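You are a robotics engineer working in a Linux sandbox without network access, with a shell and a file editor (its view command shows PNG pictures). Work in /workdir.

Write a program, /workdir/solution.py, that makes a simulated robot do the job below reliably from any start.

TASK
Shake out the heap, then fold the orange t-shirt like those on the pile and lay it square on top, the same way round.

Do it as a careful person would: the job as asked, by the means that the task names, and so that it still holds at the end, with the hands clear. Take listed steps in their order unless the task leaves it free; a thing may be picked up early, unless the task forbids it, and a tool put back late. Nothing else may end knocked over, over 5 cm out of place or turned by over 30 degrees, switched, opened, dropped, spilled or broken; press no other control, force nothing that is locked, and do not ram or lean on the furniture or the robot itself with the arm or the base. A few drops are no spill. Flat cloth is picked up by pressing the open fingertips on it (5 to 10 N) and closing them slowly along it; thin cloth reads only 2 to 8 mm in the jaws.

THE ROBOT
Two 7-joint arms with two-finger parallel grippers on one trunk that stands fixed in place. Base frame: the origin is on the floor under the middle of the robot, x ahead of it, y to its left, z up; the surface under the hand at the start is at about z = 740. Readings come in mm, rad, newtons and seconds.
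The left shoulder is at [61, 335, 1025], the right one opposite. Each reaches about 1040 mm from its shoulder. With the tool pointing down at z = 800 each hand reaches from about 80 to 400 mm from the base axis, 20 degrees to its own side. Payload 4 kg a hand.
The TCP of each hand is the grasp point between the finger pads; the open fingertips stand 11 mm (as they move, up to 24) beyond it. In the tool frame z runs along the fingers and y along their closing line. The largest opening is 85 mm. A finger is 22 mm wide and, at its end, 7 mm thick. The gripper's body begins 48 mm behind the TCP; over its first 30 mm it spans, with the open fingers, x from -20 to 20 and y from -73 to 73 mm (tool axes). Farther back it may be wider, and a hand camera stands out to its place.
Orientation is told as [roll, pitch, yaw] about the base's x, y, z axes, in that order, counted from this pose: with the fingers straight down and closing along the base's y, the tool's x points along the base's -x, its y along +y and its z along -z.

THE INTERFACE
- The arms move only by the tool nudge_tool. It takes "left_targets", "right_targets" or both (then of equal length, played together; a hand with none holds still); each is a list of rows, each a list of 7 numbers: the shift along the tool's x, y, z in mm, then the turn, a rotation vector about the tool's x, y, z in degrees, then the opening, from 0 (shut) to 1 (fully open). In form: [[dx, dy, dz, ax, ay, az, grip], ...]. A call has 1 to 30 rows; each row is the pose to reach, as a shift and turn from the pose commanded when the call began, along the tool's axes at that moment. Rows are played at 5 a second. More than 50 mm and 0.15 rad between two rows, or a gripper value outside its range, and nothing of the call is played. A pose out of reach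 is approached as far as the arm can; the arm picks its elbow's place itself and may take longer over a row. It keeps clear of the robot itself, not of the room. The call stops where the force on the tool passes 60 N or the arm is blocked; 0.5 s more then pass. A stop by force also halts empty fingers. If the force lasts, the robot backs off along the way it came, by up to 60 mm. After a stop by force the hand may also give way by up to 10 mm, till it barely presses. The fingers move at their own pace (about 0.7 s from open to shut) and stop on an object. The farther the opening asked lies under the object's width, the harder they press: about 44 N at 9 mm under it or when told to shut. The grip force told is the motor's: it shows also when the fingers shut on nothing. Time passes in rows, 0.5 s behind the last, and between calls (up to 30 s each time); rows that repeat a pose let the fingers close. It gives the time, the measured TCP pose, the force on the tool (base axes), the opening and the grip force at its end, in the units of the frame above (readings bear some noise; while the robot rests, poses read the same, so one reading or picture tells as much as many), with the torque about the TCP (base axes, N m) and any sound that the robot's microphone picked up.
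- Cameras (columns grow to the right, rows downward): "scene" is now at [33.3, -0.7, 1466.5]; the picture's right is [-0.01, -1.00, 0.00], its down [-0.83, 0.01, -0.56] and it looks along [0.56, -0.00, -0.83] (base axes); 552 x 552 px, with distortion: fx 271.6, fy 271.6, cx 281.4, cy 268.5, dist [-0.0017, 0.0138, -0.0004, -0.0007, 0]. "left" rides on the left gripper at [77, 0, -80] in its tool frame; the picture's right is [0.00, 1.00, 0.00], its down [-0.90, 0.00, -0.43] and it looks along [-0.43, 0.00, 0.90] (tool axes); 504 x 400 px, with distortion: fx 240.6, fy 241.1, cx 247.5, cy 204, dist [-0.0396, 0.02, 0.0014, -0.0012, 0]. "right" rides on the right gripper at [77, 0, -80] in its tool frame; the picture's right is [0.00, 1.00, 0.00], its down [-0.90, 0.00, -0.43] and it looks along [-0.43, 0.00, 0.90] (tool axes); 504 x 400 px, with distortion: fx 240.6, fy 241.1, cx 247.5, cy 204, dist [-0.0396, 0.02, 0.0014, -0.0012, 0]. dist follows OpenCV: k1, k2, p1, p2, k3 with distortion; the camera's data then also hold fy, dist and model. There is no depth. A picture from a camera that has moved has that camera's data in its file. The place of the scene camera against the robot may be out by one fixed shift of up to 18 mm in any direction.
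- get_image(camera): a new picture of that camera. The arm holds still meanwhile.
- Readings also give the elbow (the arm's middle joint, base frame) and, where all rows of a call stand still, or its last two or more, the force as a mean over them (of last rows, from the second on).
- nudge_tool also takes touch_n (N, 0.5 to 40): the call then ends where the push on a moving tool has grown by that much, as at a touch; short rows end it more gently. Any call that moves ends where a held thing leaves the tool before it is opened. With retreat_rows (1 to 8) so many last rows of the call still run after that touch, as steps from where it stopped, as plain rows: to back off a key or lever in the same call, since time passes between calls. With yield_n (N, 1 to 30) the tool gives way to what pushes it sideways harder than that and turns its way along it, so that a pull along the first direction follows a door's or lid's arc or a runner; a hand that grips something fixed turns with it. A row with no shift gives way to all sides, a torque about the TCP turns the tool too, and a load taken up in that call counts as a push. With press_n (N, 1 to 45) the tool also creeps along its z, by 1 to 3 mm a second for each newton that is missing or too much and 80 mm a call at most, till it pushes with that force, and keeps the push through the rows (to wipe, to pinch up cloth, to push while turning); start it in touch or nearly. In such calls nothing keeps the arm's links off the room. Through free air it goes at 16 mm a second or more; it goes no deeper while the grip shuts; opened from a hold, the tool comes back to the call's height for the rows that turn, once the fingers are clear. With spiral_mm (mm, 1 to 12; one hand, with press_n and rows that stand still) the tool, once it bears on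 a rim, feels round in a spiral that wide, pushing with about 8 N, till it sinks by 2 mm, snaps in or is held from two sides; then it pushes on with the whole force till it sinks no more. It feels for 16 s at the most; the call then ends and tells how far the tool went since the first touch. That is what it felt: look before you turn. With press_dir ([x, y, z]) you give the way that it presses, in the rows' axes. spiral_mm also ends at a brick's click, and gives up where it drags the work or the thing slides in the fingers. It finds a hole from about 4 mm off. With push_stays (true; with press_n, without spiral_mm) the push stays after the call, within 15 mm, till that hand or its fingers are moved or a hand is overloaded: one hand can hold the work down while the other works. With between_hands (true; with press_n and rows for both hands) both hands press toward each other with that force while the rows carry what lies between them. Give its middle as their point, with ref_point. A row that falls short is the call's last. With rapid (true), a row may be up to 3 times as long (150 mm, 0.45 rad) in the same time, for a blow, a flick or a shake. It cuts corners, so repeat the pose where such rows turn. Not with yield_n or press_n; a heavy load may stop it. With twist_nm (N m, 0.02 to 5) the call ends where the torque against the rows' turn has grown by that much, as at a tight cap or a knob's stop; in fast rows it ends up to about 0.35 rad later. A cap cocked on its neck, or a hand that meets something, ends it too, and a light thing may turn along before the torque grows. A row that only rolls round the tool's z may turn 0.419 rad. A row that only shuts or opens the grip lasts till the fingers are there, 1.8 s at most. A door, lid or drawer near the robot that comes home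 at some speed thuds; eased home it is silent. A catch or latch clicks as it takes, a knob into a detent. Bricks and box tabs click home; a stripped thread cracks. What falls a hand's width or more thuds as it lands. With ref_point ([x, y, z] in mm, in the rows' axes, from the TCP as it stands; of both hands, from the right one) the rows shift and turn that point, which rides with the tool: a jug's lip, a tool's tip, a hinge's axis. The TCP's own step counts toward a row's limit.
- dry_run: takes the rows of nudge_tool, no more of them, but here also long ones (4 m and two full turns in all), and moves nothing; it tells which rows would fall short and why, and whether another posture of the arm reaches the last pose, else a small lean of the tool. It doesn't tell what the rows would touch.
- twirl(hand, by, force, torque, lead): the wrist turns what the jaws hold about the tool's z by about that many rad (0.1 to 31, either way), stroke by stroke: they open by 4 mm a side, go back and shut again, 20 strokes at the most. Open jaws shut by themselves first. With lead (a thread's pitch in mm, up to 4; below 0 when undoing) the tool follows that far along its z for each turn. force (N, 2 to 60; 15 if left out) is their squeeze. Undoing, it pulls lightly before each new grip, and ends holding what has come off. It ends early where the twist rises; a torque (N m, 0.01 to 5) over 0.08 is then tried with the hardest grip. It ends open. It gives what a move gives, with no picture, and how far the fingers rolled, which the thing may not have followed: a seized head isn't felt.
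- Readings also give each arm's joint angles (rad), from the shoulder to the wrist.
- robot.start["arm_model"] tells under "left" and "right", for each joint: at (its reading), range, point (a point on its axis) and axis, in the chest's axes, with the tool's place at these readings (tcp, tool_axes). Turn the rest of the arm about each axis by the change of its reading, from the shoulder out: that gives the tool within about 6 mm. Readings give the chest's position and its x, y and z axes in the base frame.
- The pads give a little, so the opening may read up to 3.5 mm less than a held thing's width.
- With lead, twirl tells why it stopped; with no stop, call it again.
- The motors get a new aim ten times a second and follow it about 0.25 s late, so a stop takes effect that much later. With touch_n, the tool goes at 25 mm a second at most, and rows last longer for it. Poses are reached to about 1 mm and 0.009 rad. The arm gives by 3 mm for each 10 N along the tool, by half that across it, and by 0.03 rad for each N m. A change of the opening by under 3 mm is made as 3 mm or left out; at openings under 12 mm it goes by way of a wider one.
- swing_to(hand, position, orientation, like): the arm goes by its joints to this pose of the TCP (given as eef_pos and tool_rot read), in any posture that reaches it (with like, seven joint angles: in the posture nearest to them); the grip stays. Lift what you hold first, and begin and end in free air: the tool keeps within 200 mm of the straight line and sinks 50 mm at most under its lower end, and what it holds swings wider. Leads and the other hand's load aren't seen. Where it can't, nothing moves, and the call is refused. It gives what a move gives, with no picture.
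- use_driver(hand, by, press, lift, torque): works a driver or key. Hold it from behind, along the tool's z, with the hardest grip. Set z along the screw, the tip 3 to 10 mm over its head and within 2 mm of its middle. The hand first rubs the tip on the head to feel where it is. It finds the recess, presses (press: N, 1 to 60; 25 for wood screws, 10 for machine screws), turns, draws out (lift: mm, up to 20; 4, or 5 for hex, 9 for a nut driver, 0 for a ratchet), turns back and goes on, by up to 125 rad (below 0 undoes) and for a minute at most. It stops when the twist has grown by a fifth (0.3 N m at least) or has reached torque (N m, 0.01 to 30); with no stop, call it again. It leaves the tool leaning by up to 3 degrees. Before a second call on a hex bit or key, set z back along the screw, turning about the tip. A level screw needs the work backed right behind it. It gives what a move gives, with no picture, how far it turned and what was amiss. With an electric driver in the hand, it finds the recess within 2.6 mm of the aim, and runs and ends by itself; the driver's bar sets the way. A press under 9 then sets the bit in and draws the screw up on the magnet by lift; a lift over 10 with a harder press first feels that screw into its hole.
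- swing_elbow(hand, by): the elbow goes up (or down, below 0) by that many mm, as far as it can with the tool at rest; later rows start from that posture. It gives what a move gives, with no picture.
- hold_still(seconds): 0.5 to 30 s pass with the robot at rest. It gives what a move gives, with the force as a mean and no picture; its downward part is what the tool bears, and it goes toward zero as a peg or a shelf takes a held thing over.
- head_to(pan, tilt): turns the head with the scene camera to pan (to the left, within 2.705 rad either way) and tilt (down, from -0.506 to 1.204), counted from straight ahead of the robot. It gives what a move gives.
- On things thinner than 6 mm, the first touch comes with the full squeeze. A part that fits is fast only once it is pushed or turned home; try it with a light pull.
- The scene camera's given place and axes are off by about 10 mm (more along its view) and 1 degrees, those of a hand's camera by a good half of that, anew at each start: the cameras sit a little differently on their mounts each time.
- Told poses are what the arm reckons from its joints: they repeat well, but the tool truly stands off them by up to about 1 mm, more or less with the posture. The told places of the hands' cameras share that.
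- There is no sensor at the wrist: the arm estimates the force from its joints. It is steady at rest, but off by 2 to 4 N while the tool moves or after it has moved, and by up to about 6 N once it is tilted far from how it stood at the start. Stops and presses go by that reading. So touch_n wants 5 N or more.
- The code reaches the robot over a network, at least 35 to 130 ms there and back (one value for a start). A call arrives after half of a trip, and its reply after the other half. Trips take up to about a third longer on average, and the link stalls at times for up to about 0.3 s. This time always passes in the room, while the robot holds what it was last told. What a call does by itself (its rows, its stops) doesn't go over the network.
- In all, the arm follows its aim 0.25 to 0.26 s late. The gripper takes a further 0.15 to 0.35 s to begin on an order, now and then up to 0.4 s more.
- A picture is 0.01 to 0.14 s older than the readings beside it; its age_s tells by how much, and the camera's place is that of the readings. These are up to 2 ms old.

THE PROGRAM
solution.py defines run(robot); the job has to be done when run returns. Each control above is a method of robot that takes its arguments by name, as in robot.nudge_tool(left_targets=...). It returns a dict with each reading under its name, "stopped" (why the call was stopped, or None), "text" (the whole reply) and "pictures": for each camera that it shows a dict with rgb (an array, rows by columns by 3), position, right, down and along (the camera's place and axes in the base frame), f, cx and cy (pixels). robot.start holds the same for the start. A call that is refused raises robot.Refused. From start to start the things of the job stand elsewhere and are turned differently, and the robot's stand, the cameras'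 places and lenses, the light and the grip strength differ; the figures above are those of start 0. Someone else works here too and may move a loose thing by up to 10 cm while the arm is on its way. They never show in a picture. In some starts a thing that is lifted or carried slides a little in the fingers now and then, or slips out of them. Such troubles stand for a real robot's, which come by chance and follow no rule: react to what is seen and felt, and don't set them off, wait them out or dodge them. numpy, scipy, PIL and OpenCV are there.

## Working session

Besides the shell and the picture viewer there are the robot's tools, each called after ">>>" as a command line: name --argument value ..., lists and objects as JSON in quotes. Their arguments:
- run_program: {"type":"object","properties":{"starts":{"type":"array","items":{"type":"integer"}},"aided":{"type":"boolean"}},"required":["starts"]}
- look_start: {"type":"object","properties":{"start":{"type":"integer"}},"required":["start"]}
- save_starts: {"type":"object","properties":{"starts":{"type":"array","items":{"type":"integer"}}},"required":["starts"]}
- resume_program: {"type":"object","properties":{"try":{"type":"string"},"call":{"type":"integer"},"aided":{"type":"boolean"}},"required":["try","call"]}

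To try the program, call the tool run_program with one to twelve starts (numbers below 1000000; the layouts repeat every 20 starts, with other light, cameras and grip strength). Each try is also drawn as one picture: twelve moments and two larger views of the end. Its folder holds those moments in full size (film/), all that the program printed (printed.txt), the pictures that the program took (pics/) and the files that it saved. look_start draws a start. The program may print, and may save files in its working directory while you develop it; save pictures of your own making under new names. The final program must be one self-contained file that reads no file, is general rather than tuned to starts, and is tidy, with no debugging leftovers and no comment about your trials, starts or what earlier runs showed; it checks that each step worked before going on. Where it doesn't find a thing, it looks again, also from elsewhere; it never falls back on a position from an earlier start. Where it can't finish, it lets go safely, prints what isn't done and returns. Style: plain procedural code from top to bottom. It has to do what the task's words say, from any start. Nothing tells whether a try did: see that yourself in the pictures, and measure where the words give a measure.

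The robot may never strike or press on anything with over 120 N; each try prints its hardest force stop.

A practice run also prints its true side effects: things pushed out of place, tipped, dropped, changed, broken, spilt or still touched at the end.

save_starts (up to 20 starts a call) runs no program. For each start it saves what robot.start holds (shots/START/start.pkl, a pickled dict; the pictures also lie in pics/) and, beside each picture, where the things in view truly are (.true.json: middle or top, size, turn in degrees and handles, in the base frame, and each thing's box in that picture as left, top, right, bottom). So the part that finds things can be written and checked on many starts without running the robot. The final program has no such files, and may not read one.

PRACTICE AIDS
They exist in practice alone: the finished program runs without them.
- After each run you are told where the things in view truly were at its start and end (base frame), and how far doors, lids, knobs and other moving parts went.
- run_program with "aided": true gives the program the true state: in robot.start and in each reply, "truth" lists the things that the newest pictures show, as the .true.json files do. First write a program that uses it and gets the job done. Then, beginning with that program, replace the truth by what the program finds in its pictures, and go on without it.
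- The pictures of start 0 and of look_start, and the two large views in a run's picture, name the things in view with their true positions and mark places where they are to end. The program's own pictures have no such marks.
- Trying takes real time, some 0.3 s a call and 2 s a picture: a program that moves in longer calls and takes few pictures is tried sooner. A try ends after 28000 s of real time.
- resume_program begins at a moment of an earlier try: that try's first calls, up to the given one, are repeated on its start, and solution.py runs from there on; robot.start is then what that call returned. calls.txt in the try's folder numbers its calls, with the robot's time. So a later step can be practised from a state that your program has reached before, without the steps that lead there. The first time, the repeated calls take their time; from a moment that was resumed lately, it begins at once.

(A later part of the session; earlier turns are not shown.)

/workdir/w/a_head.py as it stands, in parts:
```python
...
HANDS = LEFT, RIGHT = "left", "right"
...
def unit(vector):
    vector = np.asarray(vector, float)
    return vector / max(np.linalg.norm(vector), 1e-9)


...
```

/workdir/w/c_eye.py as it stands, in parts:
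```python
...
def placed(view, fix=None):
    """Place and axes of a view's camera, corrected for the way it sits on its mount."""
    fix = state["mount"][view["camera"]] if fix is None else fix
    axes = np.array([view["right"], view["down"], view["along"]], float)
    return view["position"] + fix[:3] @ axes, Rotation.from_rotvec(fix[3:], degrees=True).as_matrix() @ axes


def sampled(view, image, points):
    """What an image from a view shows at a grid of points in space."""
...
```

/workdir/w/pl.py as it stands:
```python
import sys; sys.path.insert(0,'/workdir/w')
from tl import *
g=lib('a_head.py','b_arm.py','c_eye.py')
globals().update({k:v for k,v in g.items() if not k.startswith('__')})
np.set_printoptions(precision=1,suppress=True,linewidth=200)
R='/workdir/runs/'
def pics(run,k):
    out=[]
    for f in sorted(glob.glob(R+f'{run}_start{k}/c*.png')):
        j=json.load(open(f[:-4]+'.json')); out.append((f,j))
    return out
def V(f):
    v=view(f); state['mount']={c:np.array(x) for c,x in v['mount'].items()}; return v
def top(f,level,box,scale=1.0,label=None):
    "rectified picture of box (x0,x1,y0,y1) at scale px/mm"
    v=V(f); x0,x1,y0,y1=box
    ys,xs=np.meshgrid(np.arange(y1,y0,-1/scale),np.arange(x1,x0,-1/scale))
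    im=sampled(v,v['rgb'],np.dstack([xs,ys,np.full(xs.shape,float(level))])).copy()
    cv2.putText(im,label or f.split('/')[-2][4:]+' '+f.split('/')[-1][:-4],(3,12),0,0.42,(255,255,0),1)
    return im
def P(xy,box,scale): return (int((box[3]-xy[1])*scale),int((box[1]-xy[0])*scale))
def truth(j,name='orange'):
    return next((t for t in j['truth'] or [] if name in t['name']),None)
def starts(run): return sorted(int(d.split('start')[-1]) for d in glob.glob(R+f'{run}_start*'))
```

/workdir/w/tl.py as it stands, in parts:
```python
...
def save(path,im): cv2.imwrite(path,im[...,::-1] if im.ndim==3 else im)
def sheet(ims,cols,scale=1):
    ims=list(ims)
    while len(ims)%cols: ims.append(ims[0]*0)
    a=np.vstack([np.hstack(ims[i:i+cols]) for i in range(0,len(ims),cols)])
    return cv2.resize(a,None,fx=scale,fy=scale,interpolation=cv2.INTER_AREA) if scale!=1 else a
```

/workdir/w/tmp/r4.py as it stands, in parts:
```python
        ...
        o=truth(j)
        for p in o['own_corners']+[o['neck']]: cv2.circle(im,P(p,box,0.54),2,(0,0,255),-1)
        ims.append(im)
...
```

View /workdir/w/tmp/o.png

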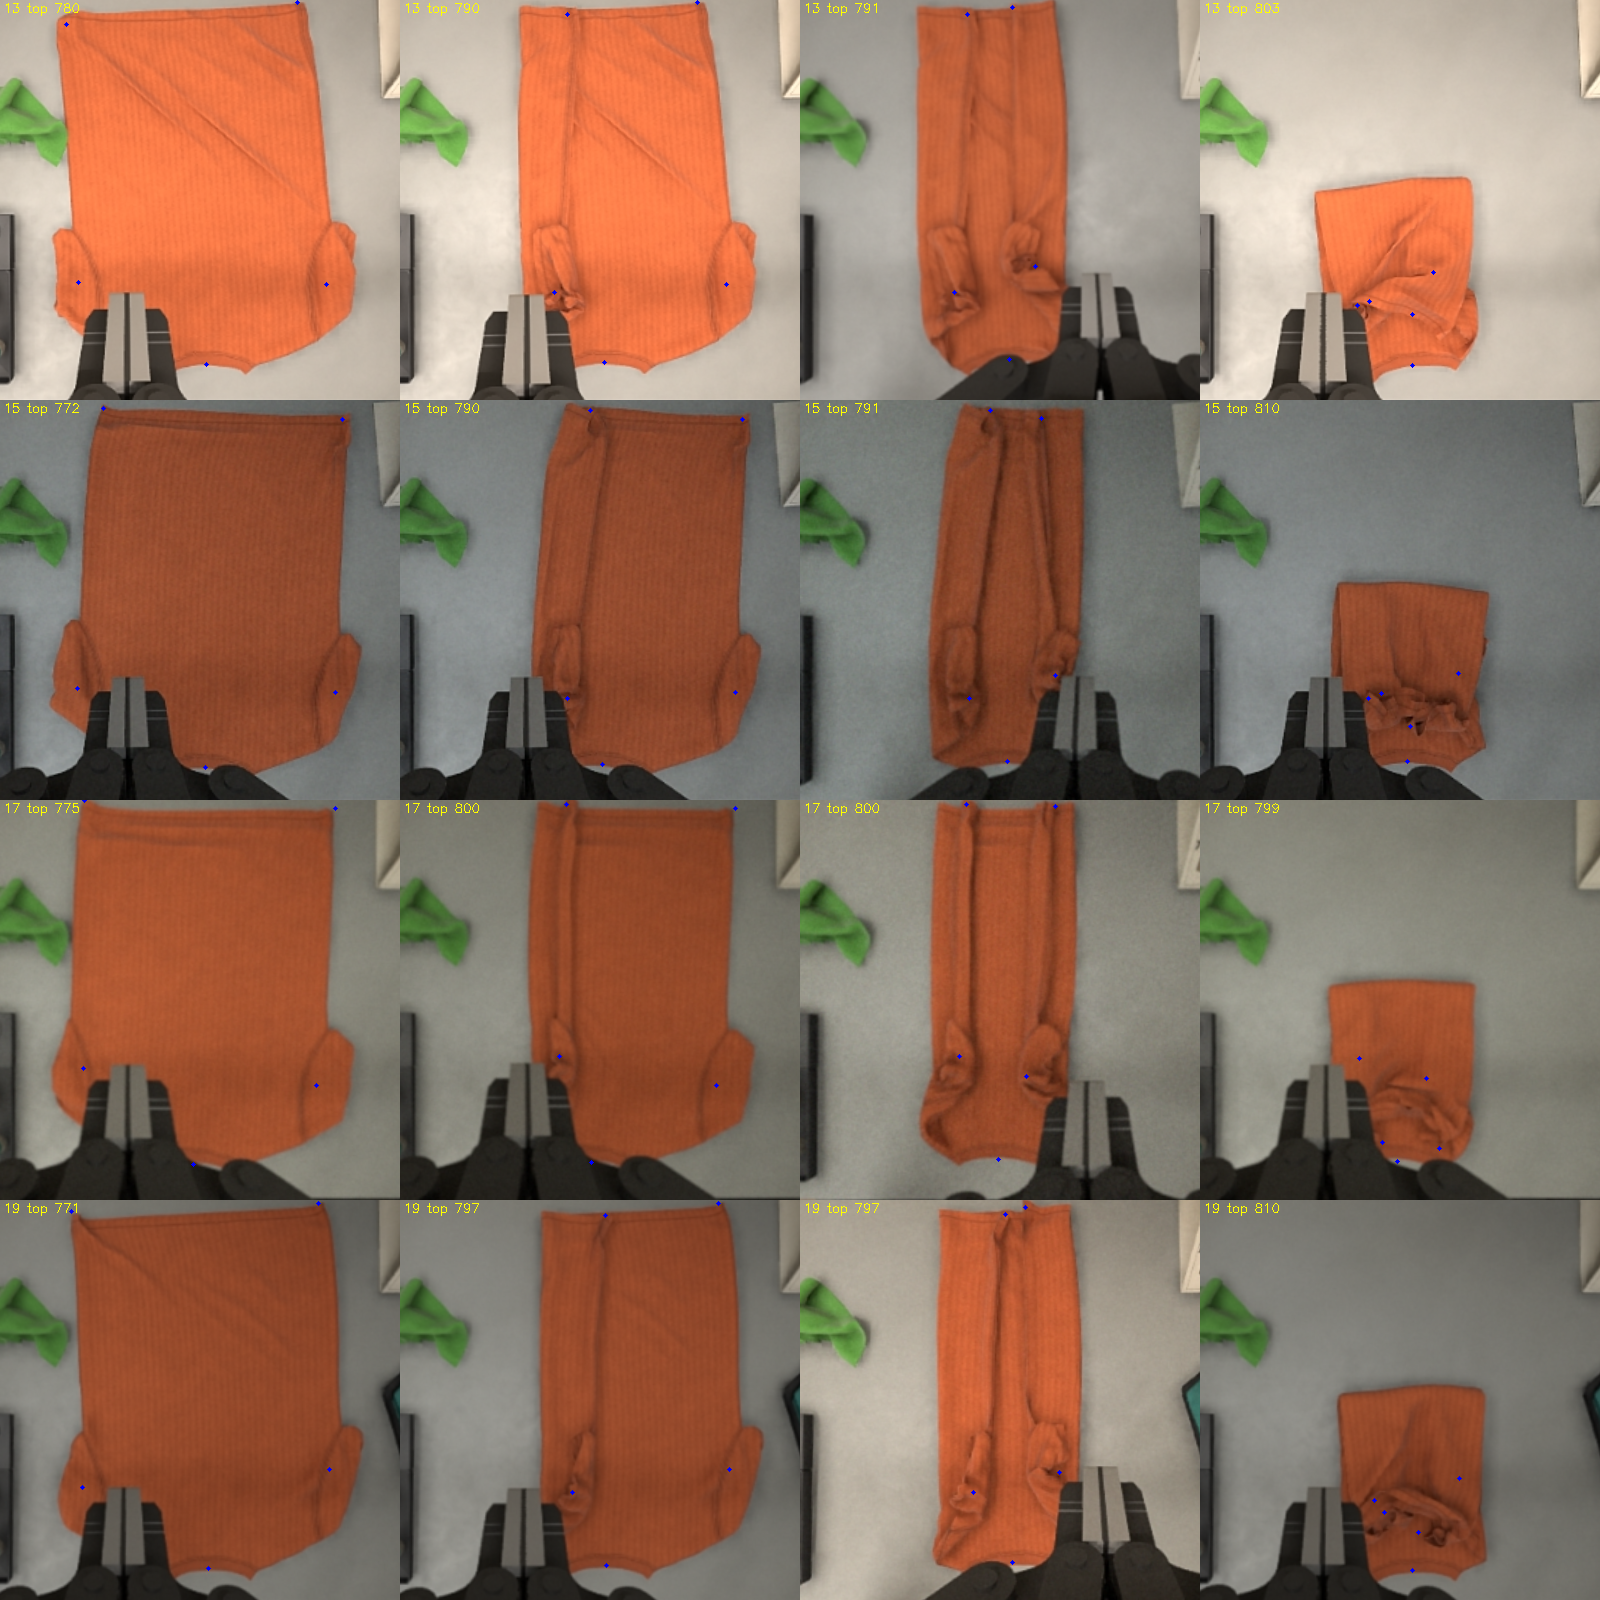

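```bash
cd /workdir/runs; ls | sed 's/_start.*//' | uniq -c; for r in 006 007 008 009; do f=$(ls -d ${r}_start* | head -1)/solution.py; echo "=== $f"; awk '/^def fold_side/,/^def [a-eg-z]/' $f | head -60; done
```

```text
      1 002
      1 003
      3 004
      8 005
      1 006
      1 007
     12 008
     12 009
     12 010
=== 006_start6/solution.py
=== 007_start6/solution.py
=== 008_start0/solution.py
def fold_side(far, points, origin, angle):
    """Turn one side of the shirt over about a line. The far hand takes the hem, the other the sleeve."""
    near, side = OTHER[far], SIDE[far]
    along, outward = heading(angle), side * heading(angle + 90)
    corner = points[np.argmax(points @ (along + outward))]
    hem = corner - 22 * along
    hem += outward * (((points[abs((points - hem) @ along) < 8] - hem) @ outward).max() - 16)
    upper = points[(points - corner) @ along < -0.5 * SHIRT_LENGTH]
    spots = {far: hem, near: extremity(upper, outward - 0.45 * along)}
    poses = {far: pinch_pose(far, [*spots[far], TABLE + 10], angle, 0.5),
             near: pinch_pose(near, [*spots[near], TABLE + 14], angle + side * 90, 0.5, 26)}
    move({far: poses[far] + [0, 0, 170, 0, 0, 0, 0], near: poses[near] + [*(-150 * outward), 170, 0, 0, 0, 0]})
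    pinch(poses, {far: -outward})
    ways = {}
    for hand, height in ((far, 18), (near, 28)):
        start = tips(hand)[:2]
        reach = (start - origin) @ outward - FOLD_ALLOWANCE[hand == far]
        pull = 4 * along * (1 if hand == far else -1)
        ways[hand] = [tips_at(hand, [*(start + pull + reach * (np.cos(turn) - 1) * outward),
                                     TABLE + 6 + (height - 6) * turn / np.pi + 0.8 * reach * np.sin(turn)], lean=poses[hand][3:5])
                      for turn in np.radians([40, 80, 120, 155, 180])]
    move(ways, 200)
    let_go(HANDS, 0.3)
    move({hand: [shifted(hand, [*(-FOLD_SWEEP * outward), 12]), shifted(hand, [*(-FOLD_SWEEP * outward), 90])] for hand in HANDS}, 240)


def folded_edge(points, origin, angle, side):
    """The line of a folded edge, which must be straight."""
    along, _ = local(points, origin, angle)
    places, *edges = slices(points, origin, angle, along.min() + 60, along.max() - 20)
    edge = edges[side > 0]
    if np.ptp(edge - np.polyval(np.polyfit(places, edge, 1), places)) > STRAIGHT:
        raise Trouble("a side fold is crooked")
    return fitted(origin, angle, places, edge)


def fold_sides(points, line):
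    """Fold both sides in to the width of the pile; returns the points of the strip."""
    width = state["pile"][3] - 4
    origin, angle = line
    fold_side(LEFT, points, placed_on(origin, angle, 0, width / 2), angle)
    points, _ = cloth_on_table(survey(), level=TABLE + 6)
    origin, angle = folded_edge(points, origin, angle, 1)
    fold_side(RIGHT, points, placed_on(origin, angle, 0, -width), angle)
    points, _ = cloth_on_table(survey(), level=TABLE + 8)
    folded_edge(points, origin, angle, -1)
    return points


def take_shoulders(points):
=== 009_start0/solution.py
def fold_side(far, points, origin, angle):
    """Turn one side of the shirt over about a line. The far hand takes the hem, the other the sleeve."""
    near, side = OTHER[far], SIDE[far]
    along, outward = heading(angle), side * heading(angle + 90)
    corner = points[np.argmax(points @ (along + outward))]
    hem = corner - 22 * along
    hem += outward * (((points[abs((points - hem) @ along) < 8] - hem) @ outward).max() - 16)
    upper = points[(points - corner) @ along < -0.5 * SHIRT_LENGTH]
    spots = {far: hem, near: extremity(upper, outward - 0.45 * along)}
    poses = {far: pinch_pose(far, [*spots[far], TABLE + 10], angle, 0.5, 28),
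             near: pinch_pose(near, [*spots[near], TABLE + 14], angle + side * 90, 0.5, 26)}
    move({far: poses[far] + [0, 0, 170, 0, 0, 0, 0], near: poses[near] + [*(-150 * outward), 170, 0, 0, 0, 0]})
    pinch(poses, {far: -outward, near: along})
    ways = {}
    for hand, height in ((far, 18), (near, 28)):
        start = tips(hand)[:2]
        reach = (start - origin) @ outward - FOLD_ALLOWANCE[hand == far]
        pull = 4 * along * (1 if hand == far else -1)
        ways[hand] = [tips_at(hand, [*(start + pull + reach * (np.cos(turn) - 1) * outward),
                                     TABLE + 6 + (height - 6) * turn / np.pi + 0.8 * reach * np.sin(turn)], lean=poses[hand][3:5])
                      for turn in np.radians([40, 80, 120, 155, 180])]
    move(ways, 200)
    let_go(HANDS, 0.3)
    move({hand: [shifted(hand, [*(-FOLD_SWEEP * outward), 12]), shifted(hand, [*(-FOLD_SWEEP * outward), 90])] for hand in HANDS}, 240)


def folded_edge(points, origin, angle, side):
    """The line of a folded edge, which must be straight."""
    along, _ = local(points, origin, angle)
    places, *edges = slices(points, origin, angle, along.min() + 60, along.max() - 20)
    edge = edges[side > 0]
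    if np.ptp(edge - np.polyval(np.polyfit(places, edge, 1), places)) > STRAIGHT:
        raise Trouble("a side fold is crooked")
    return fitted(origin, angle, places, edge)


def fold_sides(points, line):
    """Fold both sides in to the width of the pile; returns the points of the strip."""
    width = state["pile"][3] + 2
    origin, angle = line
    fold_side(LEFT, points, placed_on(origin, angle, 0, width / 2), angle)
    points, _ = cloth_on_table(survey(), level=TABLE + 6)
    origin, angle = folded_edge(points, origin, angle, 1)
    fold_side(RIGHT, points, placed_on(origin, angle, 0, -width), angle)
    points, _ = cloth_on_table(survey(), level=TABLE + 8)
    folded_edge(points, origin, angle, -1)
    return points


def fold_across(points):
    """Turn the hem over onto the back, so that the packet is as long as the pile."""
    middle, angle, length, width = rectangle(points, 0)
    along, across = local(points, middle, angle)
    end = 1 if MODE == "G" else -1
    crease = -length / 2 + state["pile"][2] + 10 + end * BEND
    poses = {}
    for hand in HANDS:
        side = SIDE[hand]
        last = end * ((end * along[abs(across - side * (width / 2 - 40)) < 15]).max() - (22 if end > 0 else 55))
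        edge = (side * across[abs(along - last) < 8]).max()
```

```bash
cd /workdir/runs; sed -n '/lay_away/,$p' 010_start17/log.txt | cut -c1-230 | head -120; cat ../w/fake.py; cat ../w/tmp/f7.py
```

```text
#58 [130.7|1551] lay_away |l [221, 290, 1403, 33, -9, 0] F[0, -4, 1] o3.5 g32 |r [229, -157, 1402, 20, 22, 0] F[-2, 2, 0] o4.7 g4 rows 11 J[0.7,-0.5,0.0] [1.1,-0.3,0.1]
#59 [135.8|1626] lay_away |l [885, 288, 780, 23, -1, 0] F[-1, -4, 1] o3.5 g32 |r [883, -156, 783, 26, 6, 0] F[-1, 4, -1] o5.1 g4 rows 22 J[0.2,1.3,0.5] [0.3,1.3,0.5]
#60 [138.4|1661] unpinch<lay_away |l [884, 311, 766, 23, -1, 0] F[-2, 0, 2] o38.6 g1 |r [884, -179, 767, 27, 5, 0] F[0, 2, 4] o38.2 g0 rows 10 J[0.1,1.3,0.5] [0.3,1.3,0.5]
#61 [140.3|1674] lay_away |l [844, 261, 876, 23, -1, 0] F[0, 0, 2] o38.2 g0 |r [844, -129, 871, 26, 5, 0] F[-1, -1, 1] o37.8 g0 rows 3 J[0.3,1.1,0.5] [0.4,1.1,0.5]
#62 [143.6|1677] survey |l [481, 214, 1280, 25, 0, 0] F[0, 0, 2] o0.0 g26 |r [482, -76, 1281, 25, 0, -1] F[-2, 2, 1] o0.0 g26 rows 8 J[1.0,0.0,0.6] [1.2,0.3,0.8]
#63 [145.4|1680] survey |l [481, 214, 1280, 25, 0, 0] F[-1, 0, 2] o0.0 g26 |r [482, -75, 1281, 25, 0, -1] F[-2, 2, 1] o0.0 g25 swing_to J[0.7,0.0,0.4] [1.2,0.3,0.8]
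#64 [147.0|1682] survey |l [481, 214, 1280, 25, 0, 0] F[-1, 0, 2] o0.0 g26 |r [483, -76, 1280, 25, 0, 0] F[0, -1, 1] o0.0 g25 swing_to J[0.7,0.0,0.4] [1.0,0.2,0.5]
#65 [147.0|1683] survey shot left own [[930, 294, 750], [915, -172, 742], [402, -137, 747], [433, 296, 741]] neck [255.0, 91.0, 742.0] open 0.91 top 775.0
#66 [147.0|1684] survey shot right own [[930, 294, 750], [915, -172, 742], [402, -137, 747], [433, 296, 741]] neck [255.0, 91.0, 742.0] open 0.91 top 775.0
#67 [147.0|1685] survey shot scene own [[930, 294, 750], [915, -172, 742], [402, -137, 747], [433, 296, 741]] neck [255.0, 91.0, 742.0] open 0.91 top 775.0
  < cloth_on_table = (<79963 pts [ 232. -204.]..[930. 362.]>, False)
  < find_hem = (-2, ([930. 294.], [ 910. -166.]))
  < lies_flat = True
  < cloth_on_table = (<77741 pts [ 232. -200.]..[926. 352.]>, False)
  > fold_side(<77741 pts [ 232. -200.]..[926. 352.]>, 0, left)
  < fold_line = ([239.7 229. ], -2.9)
#68 [150.1|1689] fold_side |l [873, 287, 947, 28, -1, -3] F[-1, 0, 2] o42.5 g0 |r [418, 185, 949, 1, 26, 87] F[1, 0, 0] o42.5 g0 rows 9 J[0.1,1.0,0.3] [0.7,0.6,-0.1]
  > pinch({left: [872.4 286.8 774.2  28.   -1.4  -2.9   0.5], right: [427.6 334.6 778.2   1.3  26.   87.1   0.5]}, {left: [-0.1 -1. ], right: [ 1.  -0.1]})
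#69 [152.0|1699] pinch<fold_side |l [873, 286, 773, 28, -1, -3] F[0, 0, 1] o42.5 g0 |r [428, 335, 779, 1, 26, 87] F[-1, 1, 2] o42.5 g0 rows 5 J[0.1,1.2,0.2] [0.9,1.1,-0.1]
#70 [155.6|1747] pinch<fold_side |l [874, 264, 768, 29, -2, -2] F[0, 0, 6] o4.7 g3 |r [448, 336, 771, 1, 26, 87] F[-2, 0, 7] o6.6 g14 rows 10 J[0.2,1.2,0.2] [0.9,1.1,-0.1]
#71 [158.7|1805] fold_side |l [870, 149, 779, 28, -1, -3] F[-1, 0, 0] o3.1 g32 |r [437, 170, 785, 2, 55, 87] F[0, 1, 1] o6.2 g13 rows 10 J[0.4,1.2,0.3] [-0.0,1.3,-1.0]
#72 [158.7|1808] draw_in<fold_side shot scene own [[921, 160, 762], [915, -172, 742], [402, -137, 747], [456, 166, 749]] neck [263.0, 100.0, 742.0] open 0.73 top 783.0
  DEV held edge [15.8  0.8  3.4]
  DEV spare {'right': np.float64(11.843739338140214), 'left': np.float64(-2.1974274924076127)}
#73 [159.9|1829] draw_in<fold_side |l [870, 149, 778, 28, -1, -3] F[-1, -1, 0] o3.1 g32 |r [435, 149, 785, 2, 55, 87] F[-1, 2, 0] o6.2 g13 rows 2 J[0.4,1.2,0.3] [-0.1,1.3,-1.0]
#74 [159.9|1833] draw_in<fold_side shot scene own [[921, 160, 762], [915, -172, 742], [402, -137, 747], [454, 152, 750]] neck [259.0, 95.0, 742.0] open 0.72 top 783.0
  DEV held edge [ 3.3 -2.1  3.8]
  DEV spare {'right': np.float64(1.6750012867620931), 'left': np.float64(1.6936718191692082)}
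#75 [161.4|1863] let_go<fold_side |l [871, 149, 778, 28, -1, -3] F[-1, 0, 0] o25.4 g0 |r [435, 148, 785, 2, 55, 87] F[-2, 2, 0] o25.4 g0 rows 1 J[0.4,1.2,0.3] [-0.1,1.3,-1.0]
#76 [162.7|1884] fold_side |l [869, 135, 869, 28, -1, -3] F[-1, 0, 1] o25.4 g0 |r [435, 134, 875, 3, 55, 87] F[-1, 1, 0] o25.4 g0 rows 3 J[0.4,1.1,0.3] [-0.1,1.1,-1.0]
  < fold_side = ([239.7 229. ], -2.9)
#77 [166.4|1899] survey |l [478, 218, 1278, 25, 0, 0] F[-1, 0, 1] o0.0 g26 |r [481, -82, 1280, 25, 0, 0] F[0, 0, 0] o0.0 g26 rows 14 J[0.8,0.0,0.4] [0.8,0.2,0.2]
#78 [166.4|1901] survey shot left own [[921, 141, 768], [915, -172, 742], [402, -137, 747], [455, 154, 749]] neck [259.0, 96.0, 742.0] open 0.72 top 800.0
#79 [166.4|1902] survey shot right own [[921, 141, 768], [915, -172, 742], [402, -137, 747], [455, 154, 749]] neck [259.0, 96.0, 742.0] open 0.72 top 800.0
#80 [166.4|1903] survey shot scene own [[921, 141, 768], [915, -172, 742], [402, -137, 747], [455, 154, 749]] neck [259.0, 96.0, 742.0] open 0.72 top 800.0
  < cloth_on_table = (<60419 pts [ 236. -200.]..[930. 230.]>, False)
  < tuck_sleeve = False
  DEV edge left [ 3.1 -5.   1.1]
  > fold_side(<60419 pts [ 236. -200.]..[930. 230.]>, 0, right)
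  < fold_line = ([221.1 -42.1], -1.3)
#81 [170.5|1907] fold_side |l [402, -28, 948, 0, -26, -91] F[-1, 2, 1] o42.5 g0 |r [866, -146, 944, 28, 0, -1] F[-2, -1, 0] o42.9 g0 rows 10 J[0.3,0.4,-0.3] [0.3,1.1,0.2]
  > pinch({right: [ 865.  -147.2  774.2   28.    -0.7   -1.3    0.5], left: [ 396.3 -176.6  778.2   -0.6  -26.   -91.3    0.5]}, {right: [0. 1.], left: [ 1. -0.]})
#82 [172.8|1923] pinch<fold_side |l [397, -177, 779, 0, -26, -91] F[0, 0, 1] o42.5 g0 |r [865, -147, 774, 28, 0, -1] F[-1, 0, 0] o42.9 g0 rows 5 J[0.6,0.9,-0.3] [0.3,1.2,0.2]
#83 [176.3|1977] pinch<fold_side |l [419, -178, 770, 0, -26, -91] F[-1, 1, 8] o6.2 g11 |r [867, -126, 768, 28, -1, -1] F[-1, -2, 7] o3.5 g21 rows 10 J[0.6,0.9,-0.3] [0.4,1.3,0.2]
#84 [179.2|2033] fold_side |l [418, 15, 786, -1, -55, -91] F[0, 1, 2] o5.9 g10 |r [868, -7, 777, 36, 3, -1] F[-2, -1, 1] o3.1 g32 rows 10 J[-0.5,1.3,-1.0] [0.5,1.3,0.3]
#85 [179.2|2037] draw_in<fold_side shot scene own [[922, 142, 769], [909, -30, 762], [418, 31, 754], [455, 154, 749]] neck [265.0, 83.0, 742.0] open 0.5 top 800.0
  DEV held edge [-2.1  3.1  1.4]
  DEV spare {'left': np.float64(-0.7147157744557247), 'right': np.float64(3.5425570574248457)}
#86 [180.8|2064] let_go<fold_side |l [418, 15, 786, -1, -55, -91] F[0, 1, 1] o25.4 g0 |r [868, -7, 777, 36, 3, -1] F[-1, -1, 0] o25.4 g0 rows 1 J[-0.5,1.3,-1.0] [0.5,1.3,0.3]
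#87 [182.0|2082] fold_side |l [418, 31, 876, -1, -55, -91] F[1, -1, 0] o25.4 g0 |r [868, 8, 866, 37, 3, -1] F[-2, -1, 0] o25.4 g0 rows 3 J[-0.6,1.1,-1.1] [0.5,1.2,0.3]
  < fold_side = ([221.1 -42.1], -1.3)
#88 [185.9|2091] survey |l [478, 218, 1280, 25, 0, 0] F[0, 0, 0] o0.0 g22 |r [480, -84, 1281, 25, 0, 0] F[-1, 0, 0] o0.0 g26 rows 14 J[-0.3,0.1,-0.8] [0.9,0.2,0.3]
#89 [189.3|2095] survey |l [479, 218, 1280, 25, 0, 0] F[0, 0, 1] o0.0 g23 |r [480, -84, 1281, 25, 0, 0] F[-1, 0, 0] o0.0 g26 swing_to J[0.6,0.0,0.3] [0.9,0.2,0.3]
#90 [189.3|2097] survey shot left own [[922, 142, 769], [918, -23, 763], [418, 31, 758], [455, 154, 749]] neck [265.0, 83.0, 742.0] open 0.5 top 800.0
#91 [189.3|2098] survey shot right own [[922, 142, 769], [918, -23, 763], [418, 31, 758], [455, 154, 749]] neck [265.0, 83.0, 742.0] open 0.5 top 800.0
#92 [189.3|2100] survey shot scene own [[922, 142, 769], [918, -23, 763], [418, 31, 758], [455, 154, 749]] neck [265.0, 83.0, 742.0] open 0.5 top 800.0
  < cloth_on_table = (<42066 pts [244. -56.]..[928. 226.]>, False)
  < tuck_sleeve = False
  DEV edge right [-4.1  1.5 -0.6]
  < rectangle = ([586.3  78.7], -1.7, 680.4, 256.2)
#93 [193.0|2104] fold_across |l [904, 172, 950, 30, -6, -12] F[0, 1, 0] o42.9 g0 |r [896, -31, 949, 36, 12, 18] F[-1, 0, 0] o42.9 g0 rows 6 J[0.2,1.2,0.2] [0.4,1.1,0.1]
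  > pinch({left: [905.3 172.1 780.3  30.4  -6.  -11.7   0.5], right: [897.1 -33.6 779.9  36.   12.2  18.3   0.5]}, {left: [-0. -1.], right: [0. 1.]})
#94 [194.8|2113] pinch<fold_across |l [905, 172, 780, 30, -6, -12] F[0, 0, 3] o42.9 g0 |r [897, -33, 780, 36, 12, 18] F[-1, -1, 1] o42.9 g0 rows 5 J[0.2,1.3,0.2] [0.4,1.3,0.1]
#95 [198.4|2169] pinch<fold_across |l [901, 151, 770, 31, -6, -12] F[0, 0, 5] o6.2 g19 |r [893, -13, 771, 36, 13, 19] F[-1, -1, 7] o3.9 g32 rows 10 J[0.3,1.3,0.2] [0.4,1.3,0.1]
#96 [203.1|2294] fold_across |l [380, 172, 797, 0, -8, -12] F[-1, 1, 2] o6.2 g18 |r [376, -1, 794, 0, 8, 19] F[2, 1, 3] o3.5 g32 rows 20 J[0.4,0.5,0.0] [0.7,0.6,-0.0]
#97 [203.1|2302] draw_in<fold_across shot scene own [[386, 140, 787], [387, 6, 776], [418, 32, 753], [455, 155, 749]] neck [265.0, 83.0, 742.0] open 0.26 top 795.0
  DEV spare {'left': np.float64(4.4252970305415325), 'right': np.float64(4.4252970305415325)}
#98 [204.3|2329] draw_in<fold_across |l [373, 172, 798, 0, -8, -12] F[1, 0, 2] o6.2 g18 |r [367, -2, 794, 0, 8, 19] F[0, 0, 2] o3.5 g32 rows 2 J[0.4,0.5,0.0] [0.7,0.6,-0.0]
#99 [204.3|2333] draw_in<fold_across shot scene own [[380, 140, 786], [379, 6, 776], [417, 31, 754], [454, 155, 749]] neck [264.0, 83.0, 742.0] open 0.25 top 796.0
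  DEV spare {'left': np.float64(4.251241709820961), 'right': np.float64(4.251241709820961)}
#100 [205.5|2365] draw_in<fold_across |l [365, 173, 797, 0, -8, -12] F[0, 0, 1] o6.2 g19 |r [360, -1, 794, 0, 8, 19] F[0, 1, 1] o3.5 g32 rows 2 J[0.4,0.5,0.0] [0.8,0.6,-0.0]
#101 [205.5|2370] draw_in<fold_across shot scene own [[373, 140, 786], [372, 6, 776], [413, 30, 754], [451, 155, 750]] neck [261.0, 84.0, 742.0] open 0.25 top 795.0
  DEV spare {'left': np.float64(0.0), 'right': np.float64(0.0)}
#102 [206.9|2403] let_go<fold_across |l [365, 173, 797, 0, -8, -12] F[0, 0, 0] o25.4 g0 |r [360, -2, 794, 0, 8, 19] F[-1, 0, 2] o25.7 g0 rows 1 J[0.4,0.5,0.0] [0.8,0.6,-0.0]
#103 [208.1|2426] fold_across |l [350, 173, 887, 0, -8, -12] F[0, 0, -1] o25.4 g0 |r [345, -1, 884, 0, 8, 19] F[0, 0, 0] o25.7 g0 rows 3 J[0.4,0.3,0.1] [0.8,0.4,0.0]
#104 [210.2|2443] survey |l [481, 217, 1280, 25, 0, 0] F[0, 0, 2] o0.0 g24 |r [481, -82, 1280, 25, 0, 0] F[0, 0, 1] o0.0 g24 rows 7 J[0.5,0.0,0.1] [0.8,0.2,0.2]
#105 [210.2|2444] survey shot left own [[296, 112, 749], [285, 7, 754], [414, 31, 755], [452, 155, 749]] neck [261.0, 84.0, 742.0] open 0.25 top 799.0
#106 [210.2|2445] survey shot right own [[296, 112, 749], [285, 7, 754], [414, 31, 755], [452, 155, 749]] neck [261.0, 84.0, 742.0] open 0.25 top 799.0
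#107 [210.2|2447] survey shot scene own [[296, 112, 749], [285, 7, 754], [414, 31, 755], [452, 155, 749]] neck [261.0, 84.0, 742.0] open 0.25 top 799.0
  < cloth_on_table = (<21763 pts [240. -52.]..[594. 220.]>, False)
  < rectangle = ([419.7  85.1], -2.7, 354.1, 258.6)
#108 [213.6|2454] look_at_pile<stack |l [450, 200, 1150, 0, 0, 0] F[-1, 0, 0] o0.0 g26 |r [329, -541, 1290, 15, 0, 0] F[-1, 0, -1] o0.0 g24 rows 7 J[0.4,0.2,0.2] [0.3,-0.0,1.1]
#109 [213.6|2455] look_at_pile<stack shot right own [[296, 112, 749], [285, 7, 754], [414, 31, 755], [452, 155, 749]] neck [261.0, 84.0, 742.0] open 0.25 top 799.0
  < cloth_on_table = (<22911 pts [ 236. -688.]..[ 592. -398.]>, True)
  < rectangle = ([ 412.4 -544. ], 3.5, 351.9, 271.8)
  < rectangle = ([419.7  85.1], -2.7, 354.1, 258.6)
#110 [217.1|2459] take_crease<stack |l [578, 199, 949, -9, -22, -93] F[0, 1, 0] o51.1 g0 |r [578, -46, 947, -8, 1, 87] F[0, 1, 2] o51.5 g0 rows 9 J[-0.3,0.8,-0.6] [0.6,0.9,0.4]
  > pinch({left: [578.4 168.4 778.7  -9.  -21.6 -92.7   0.6], right: [579.3 -15.7 776.2  -8.    0.4  87.3   0.6]}, {left: [-1.  0.], right: [-1.  0.]})
#111 [219.3|2484] pinch<take_crease |l [578, 169, 779, -9, -22, -93] F[-1, 0, 0] o51.1 g0 |r [579, -14, 775, -8, 1, 87] F[0, 2, 1] o51.5 g0 rows 4 J[-0.2,1.0,-0.6] [0.6,1.1,0.4]
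#112 [222.7|2595] pinch<take_crease |l [552, 168, 775, -9, -22, -93] F[-3, -1, 9] o10.5 g29 |r [553, -13, 775, -8, 1, 88] F[1, 2, 8] o9.8 g31 rows 10 J[-0.2,1.0,-0.6] [0.7,1.0,0.3]
  < take_crease = ({left: [124.6  90. ], right: [133.9 -91.6]}, -2.7, 354.1)
#113 [225.8|2704] stack |l [492, 170, 1152, -9, -22, -93] F[-1, 0, 0] o9.0 g27 |r [493, -12, 1160, -1, 6, 88] F[-2, 1, 0] o9.4 g30 rows 12 J[-0.3,0.5,-0.7] [0.7,0.6,0.4]
  DEV strip hangs
#114 [225.8|2708] stack shot scene own [[464, 127, 848], [472, 17, 851], [505, 33, 959], [499, 167, 983]] neck [523.0, 73.0, 805.0] open 0.07 top 1171.0
#115 [230.6|2804] stack |l [572, -430, 1128, 20, -60, -86] F[1, -5, 0] o8.6 g26 |r [599, -626, 1146, 0, -20, 94] F[-2, 6, 0] o9.4 g30 rows 20 J[0.7,1.0,-0.5] [-0.2,0.7,0.5]
  DEV over pile
#116 [230.6|2808] stack shot scene own [[513, -500, 846], [573, -669, 836], [609, -628, 936], [604, -464, 955]] neck [587.0, -554.0, 800.0] open 0.09 top 1157.0
#117 [234.5|2906] stack |l [282, -456, 827, 0, -30, -87] F[1, -4, 2] o9.0 g26 |r [282, -649, 823, 1, -20, 94] F[4, 5, 9] o9.8 g31 rows 16 J[1.1,1.1,-0.3] [-0.4,0.5,0.5]
#118 [236.3|2941] let_go<stack |l [282, -456, 827, 0, -31, -87] F[-1, -1, 0] o25.7 g0 |r [283, -649, 823, 0, -20, 94] F[0, 0, 3] o25.7 g0 rows 1 J[1.1,1.1,-0.3] [-0.4,0.5,0.5]
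#119 [239.2|2965] stack |l [351, -454, 932, 1, -34, -87] F[-1, 0, -2] o25.7 g0 |r [350, -650, 930, 0, -20, 94] F[-2, 0, 1] o25.7 g0 rows 8 J[1.0,1.1,-0.3] [-0.2,0.3,0.6]
#120 [242.9|2969] look_at_pile<faults |l [452, 200, 1151, 0, 0, 0] F[-1, -1, 1] o25.7 g0 |r [328, -544, 1290, 15, -1, 0] F[-1, 1, 0] o0.0 g26 rows 11 J[0.4,0.2,0.1] [-0.2,-0.0,0.6]
#121 [242.9|2971] look_at_pile<faults shot right own [[492, -495, 781], [526, -676, 795], [458, -623, 797], [453, -459, 824]] neck [590.0, -554.0, 781.0] open 0.27 top 836.0
  < cloth_on_table = (<23249 pts [ 232. -698.]..[ 598. -422.]>, True)
  DEV overhang [ 9.4  8.4 -4.1 20.8] fill 0.87 printed True
#122 [246.5|2975] faults |l [411, -164, 930, 0, -60, -90] F[-1, 1, 0] o0.0 g25 |r [352, -544, 1150, 12, 0, 0] F[0, 2, 0] o0.0 g26 rows 11 J[-0.1,1.1,-1.2] [-0.2,-0.0,0.6]
#123 [246.5|2976] faults shot left own [[492, -495, 781], [526, -676, 795], [458, -623, 797], [453, -459, 824]] neck [590.0, -554.0, 781.0] open 0.27 top 836.0
#124 [246.5|2977] faults shot right own [[492, -495, 781], [526, -676, 795], [458, -623, 797], [453, -459, 824]] neck [590.0, -554.0, 781.0] open 0.27 top 836.0
#125 [246.5|2978] faults shot scene own [[492, -495, 781], [526, -676, 795], [458, -623, 797], [453, -459, 824]] neck [590.0, -554.0, 781.0] open 0.27 top 836.0
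  < faults = ()
mount {'left': array([-1.7,  5.4, 10.7, -0.2, -0.3, -0.2]), 'right': array([ 2.4, -6.9, 11.7,  0.7, -0.1,  0.6]), 'scene': array([ 15.9,  12.6, -23.9,  -0.1,   0.5,   0.9])} pile ([ 412.4 -544. ], 3.5, 351.9, 271.8) 769.8033362675
"""kinematic stand-in for the robot, to check rows before a real try"""
import sys,os,numpy as np,pickle
sys.path.insert(0,'/workdir/w')
import kin
from scipy.spatial.transform import Rotation as Rot
class Fake:
    class Refused(Exception): pass
    def __init__(s,start=0,q=None,truth=None,verbose=False):
        d=pickle.load(open(f'/workdir/shots/{start}/start.pkl','rb')); s.d=d; s.t=0; s.truth=truth; s.verbose=verbose
        s.q={h:np.array(d[h+'_joint angles'] if q is None else q[h],float) for h in ('left','right')}
        s.cmd={h:kin.fk(h,s.q[h])[:2] for h in s.q}; s.g={h:1.0 for h in s.q}
        s.start=dict(d,**s.read()); s.start['pictures']=d['pictures']; s.pic=None
    def read(s,text=''):
        r={'stopped':None,'text':'time_s'+text,'time_s':round(s.t,1),'pictures':{},'truth':s.truth}
        for h in s.q:
            P,R,pts=kin.fk(h,s.q[h])
            r.update({h+'_eef_pos':P.round(1).tolist(),h+'_tool_rot':Rot.from_matrix(R@kin.R0).as_euler('xyz').tolist(),h+'_contact_force':[0,0,0],h+'_opening':round(max(3.2,85*s.g[h]),1),h+'_grasp_force':0,h+'_joint angles':s.q[h].round(2).tolist(),h+'_elbow':pts[3].round().tolist()})
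        return r
    def caps(s,h):
        P,R,pts=kin.fk(h,s.q[h])
        return [('upper',pts[1],pts[3],55),('fore',pts[3],pts[5],50),('wrist',pts[5],P-150*R[:,2],46),('grip',P-140*R[:,2],P-60*R[:,2],45),('jaw',P-60*R[:,2]-55*R[:,1],P-60*R[:,2]+55*R[:,1],20),('cam',P-80*R[:,2]+77*R[:,0],P-160*R[:,2]+60*R[:,0],25)]
    def gap(s):
        t=np.linspace(0,1,12)[:,None]; best=(1e9,)
        A,B=s.caps('left'),s.caps('right')
        H=[('head',np.array([0,0,700.]),np.array([20,0,1480.]),40)]
        for X,Y in ((A,B),(A,H),(B,H)):
            for n,a,b,r in X:
                for m,c,d,k in Y:
                    g=np.linalg.norm((a+t*(b-a))[:,None]-(c+t*(d-c))[None],axis=2).min()-r-k
                    if g<best[0]: best=(round(g),n,m)
        return best
    def nudge_tool(s,left_targets=None,right_targets=None,rapid=False,**kw):
        T={h:t for h,t in (('left',left_targets),('right',right_targets)) if t}; text=''
        n=len(next(iter(T.values()))); assert n<=30
        base=dict(s.cmd); worst=(1e9,); wall=0
        for i in range(n):
            for h,t in T.items():
                P0,R0=base[h]; P=P0+R0@t[i][:3]; R=R0@Rot.from_rotvec(t[i][3:6],degrees=True).as_matrix()
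                dp=np.linalg.norm(P-s.cmd[h][0]); da=Rot.from_matrix(R@s.cmd[h][1].T).magnitude()
                assert dp<=(150 if rapid else 50) and da<=(0.45 if rapid else 0.15),(dp,da,i)
                s.cmd[h]=(P,R); s.g[h]=t[i][6]
                q=kin.track(h,s.q[h],P,R,its=8)
                if np.linalg.norm(kin.fk(h,q)[0]-P)>3:
                    q,e,a,_=kin.ik(h,P,R,q)
                    if e>4: text+=f'\n{h} short row {i} by {e:.0f} {q.round(2)}'
                if np.abs(q-s.q[h]).max()>0.9: text+=f'\n{h} jump row {i} {q.round(2)}'
                s.q[h]=q
            worst=min(worst,s.gap()); wall=min(wall,kin.fk('right',s.q['right'])[2][3:6,1].min())
        if worst[0]<25: text+=f'\ngap {worst}'
        if wall<-540: text+=f'\nwall {wall:.0f}'
        s.t+=0.2*n+0.7
        return s.read(text)
    def swing_to(s,hand,position,orientation,like):
        R=Rot.from_euler('xyz',orientation).as_matrix()@kin.R0
        s.q[hand],e,a,_=kin.ik(hand,np.array(position),R,np.array(like)); s.cmd[hand]=(np.array(position),R); s.t+=7
        return s.read()
    def head_to(s,**k): return s.read()
    def hold_still(s,**k): return s.read()
    def swing_elbow(s,**k): return s.read()
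    def get_image(s,camera):
        r=s.read(); r['pictures']={camera:s.pic(camera) if s.pic else s.d['pictures'][camera]}; return r
import sys,os; sys.path.insert(0,'/workdir/w'); os.chdir('/workdir/w/tmp')
import numpy as np,json,glob
from fake import Fake
from tl import view
run,k=sys.argv[1],int(sys.argv[2])
G={}; exec(open('/workdir/solution.py').read(),G); state=G['state']
A=[(f,json.load(open(f[:-4]+'.json'))) for f in sorted(glob.glob(f'/workdir/runs/{run}_start{k}/c*.png'))]
H=[i for i,(f,j) in enumerate(A) if 'hold_up' in j['who']][-1]
S=[view(f) for f,j in A[H:] if j['who'][-1:]==['survey']]
PL=[view(f) for f,j in A[H:] if j['who'][-1:]==['look_at_pile']]
r=Fake(k); G['vary'](r); spy=G['Spy'](r)
state.update(robot=spy,reading=r.start,pose={},held=[],mount={c:np.array(x) for c,x in S[0]['mount'].items()})
for h in G['HANDS']: state['pose'][h]=np.r_[G['measured'](h),1]
G['swing']('left',G['pose_at']('left',[430,400,1220],0)); G['swing']('right',G['pose_at']('right',[430,-300,1220],0))
state['pile top']=779; state['pile']=G['rectangle'](G['cloth_on_table'](PL[:1],G['teal'],779)[0],0) if PL else (np.array([450.,-450]),0,352,274); state['lane']=75
n=[0]; sv=G['survey']; lp=G['look_at_pile']
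def survey():
    sv(); n[0]+=3; return S[n[0]-3:n[0]]
def look():
    lp(); return [PL.pop(0)]
G['survey']=survey; G['look_at_pile']=look
pic=G['picture']; G['picture']=lambda c: S[min(n[0]+2,len(S)-1)] if c=='scene' else pic(c)
G['STRAIGHT']=99
G['stack'](G['fold_up'](G['lying']())); print(G['faults']())
```

```bash
cd /workdir/w; python tmp/r2.py 010; for k in 0 4 8 9 12 13 14 15 16 17 18 19; do echo -n "$k: "; grep -B4 'lies_flat = True' ../runs/010_start$k/log.txt | head -1 | cut -c1-40; done; for k in 12 13 14 15 16 17 18 19; do grep -n "lay_away" ../runs/010_start$k/log.txt | tail -1 | cut -c1-50; done; sed -n 55,70p ../runs/010_start17/calls.txt
```

```text
 0 strip a -0.1 neck   -5 | packet a  1.9 neck    5 | hang [30.5 27.7] dz -345 tilt 7 z 805| hang [ 7.  24.4] dz -337 tilt 6 z 799| grips mid -4 end [190.5  20.4] left: [140.6  93.4], right: [131.6 -98.8]
 4 strip a -0.6 neck   -4 | packet a -0.2 neck   -6 | hang [35.2 -9.1] dz -326 tilt 5 z 809| hang [ 21.1 -26.5] dz -312 tilt 4 z 806| grips mid -8 end [177.9 -26.3] left: [129.8  96.4], right: [ 125.5 -100.5]
 8 strip a  1.9 neck   11 | packet a  0.8 neck    4 | hang [32.7  6. ] dz -321 tilt -4 z 825| hang [22.4 11.2] dz -308 tilt -8 z 828| grips mid -4 end [166.6  -3.4] left: [132.6  89.1], right: [136.7 -93.9]
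 9 strip a  3.4 neck   -4 | packet a  3.2 neck    0 | hang [23.2 -2.7] dz -313 tilt 9 z 816| hang [  8.2 -10.3] dz -295 tilt 3 z 824| grips mid -6 end [162.7 -17.8] left: [131.3  92.9], right: [ 123.  -101.2]
12 strip a  1.6 neck  -10 | packet a  1.0 neck   -7 | hang [36.  19.8] dz -328 tilt -1 z 811| hang [46.2 27.3] dz -318 tilt 4 z 806| grips mid -4 end [176.7  18.7] left: [135.6  96.2], right: [129.9 -99.2]
13 strip a  1.5 neck  -22 | packet a  6.1 neck  -15 | hang [29.4 11.9] dz -330 tilt 1 z 813| hang [-1.1 -1.8] dz -327 tilt 3 z 807| grips mid -3 end [174.7 -11.5] left: [134.5  94.1], right: [ 132.5 -100. ]
14 strip a -5.7 neck   -7 | packet a -2.5 neck    3 | hang [26.7 23.2] dz -325 tilt 16 z 809| hang [37.7 20.3] dz -307 tilt 4 z 814| grips mid -7 end [173.3   7.2] left: [137.9  87.3], right: [121.  -91.7]
15 strip a -3.1 neck  -16 | packet a -1.1 neck  -11 | hang [26.9  8.6] dz -318 tilt 3 z 809| hang [  3.4 -18.4] dz -306 tilt -8 z 814| grips mid -8 end [171.7 -18. ] left: [125.8  94.2], right: [122.4 -99.7]
16 strip a  0.3 neck    2 | packet a  0.0 neck    4 | hang [37.1  1.2] dz -331 tilt 24 z 820| hang [37.9 -3.9] dz -321 tilt 14 z 814| grips mid -2 end [174.9  -3.7] left: [143.9  97. ], right: [122.3 -97.6]
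17 strip a -1.7 neck   -5 | packet a -2.7 neck   -8 | hang [33.2 -5. ] dz -325 tilt -11 z 805| hang [ -3.8 -18.9] dz -313 tilt -13 z 800| grips mid -5 end [173.7 -24.2] left: [124.6  90. ], right: [133.9 -91.6]
18 strip a  1.3 neck    1 | packet a  5.2 neck   12 | hang [29.7 27.6] dz -316 tilt 20 z 819| hang [25.6 16.9] dz -303 tilt 4 z 816| grips mid -2 end [164.5  13.9] left: [135.5  90.2], right: [121.2 -94.1]
19 strip a  0.2 neck   -5 | packet a  1.0 neck   -3 | hang [27. 15.] dz -326 tilt -5 z 814| hang [10.4  9.3] dz -319 tilt -5 z 809| grips mid -5 end [168.9  -1. ] left: [128.6  87.4], right: [134.5 -92.4]
0: #66 [141.4|1691] survey shot right own [
4: #65 [136.5|1550] survey shot right own [
8: #66 [145.7|1675] survey shot right own [
9: #66 [141.3|1673] survey shot right own [
12: #66 [141.8|1707] survey shot right own [
13: #65 [140.8|1625] survey shot right own [
14: #65 [137.6|1753] survey shot right own [
15: #66 [144.3|1594] survey shot right own [
16: #65 [133.8|1604] survey shot right own [
17: #66 [147.0|1684] survey shot right own [
18: #65 [134.2|1592] survey shot right own [
19: #65 [138.9|1724] survey shot right own [
86:#62 [137.0|1700] lay_away |l [832, 270, 877, 20
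86:#62 [138.2|1619] lay_away |l [831, 265, 874, 20
87:#62 [135.0|1748] lay_away |l [832, 277, 882, 20
87:#63 [141.1|1588] lay_away |l [830, 267, 874, 20
87:#62 [131.2|1599] lay_away |l [844, 264, 879, 23
85:#61 [140.3|1674] lay_away |l [844, 261, 876, 23
86:#62 [131.6|1586] lay_away |l [846, 283, 885, 23
86:#62 [136.3|1719] lay_away |l [845, 263, 882, 23
55 123.7 s nudge_tool
56 127.7 s nudge_tool
57 127.8 s get_image
58 130.7 s nudge_tool
59 135.8 s nudge_tool
60 138.4 s nudge_tool
61 140.3 s nudge_tool
62 143.6 s nudge_tool
63 145.4 s swing_to
64 147.0 s swing_to
65 147.2 s get_image
66 147.3 s get_image
67 147.4 s get_image
68 150.1 s nudge_tool
69 152.0 s nudge_tool
70 155.6 s nudge_tool
```

```bash
cd /workdir/w; cat > tmp/r5.py <<'E'
import sys; sys.path.insert(0,'/workdir/w')
from pl import *
run=sys.argv[1]; ks=[int(a) for a in sys.argv[2:]] or starts(run)
ims=[]
for k in ks:
    A=pics(run,k)
    H=[(f,j) for f,j in A if j['who'][-1:]==['stack']]
    for f,j in H[-2:]:
        v=V(f); T=np.array([j['tips'][h] for h in HANDS]); m=T.mean(0); e=unit((T[0]-T[1])[:2]); n=np.array([e[1],-e[0]])
        sc=0.62
        u,d=np.meshgrid(np.arange(210,-210,-1/sc),np.arange(-60,460,1/sc))
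        pts=np.dstack([m[:2]+15*n+u[...,None]*e, m[2]-d])
        im=sampled(v,v['rgb'],pts).copy()
        o=truth(j); org,ax=placed(v)
        for p in [o['neck']]+o['own_corners']:
            r=np.array(p)-org; t=((m[:2]+15*n-org[:2])@n)/(r[:2]@n); q=org+t*r
            cv2.circle(im,(int((210-(q[:2]-m[:2])@e)*sc),int((m[2]-q[2]+60)*sc)),3,(0,255,0) if p is o['neck'] else (0,0,255),-1)
        cv2.line(im,(int(210*sc),0),(int(210*sc),400),(255,255,0),1)
        cv2.putText(im,str(k),(3,14),0,0.5,(255,255,0),1)
        ims.append(im)
save('/workdir/w/tmp/o.png',sheet(ims,6))
E
python tmp/r5.py 010
```

```text
(no output)
```

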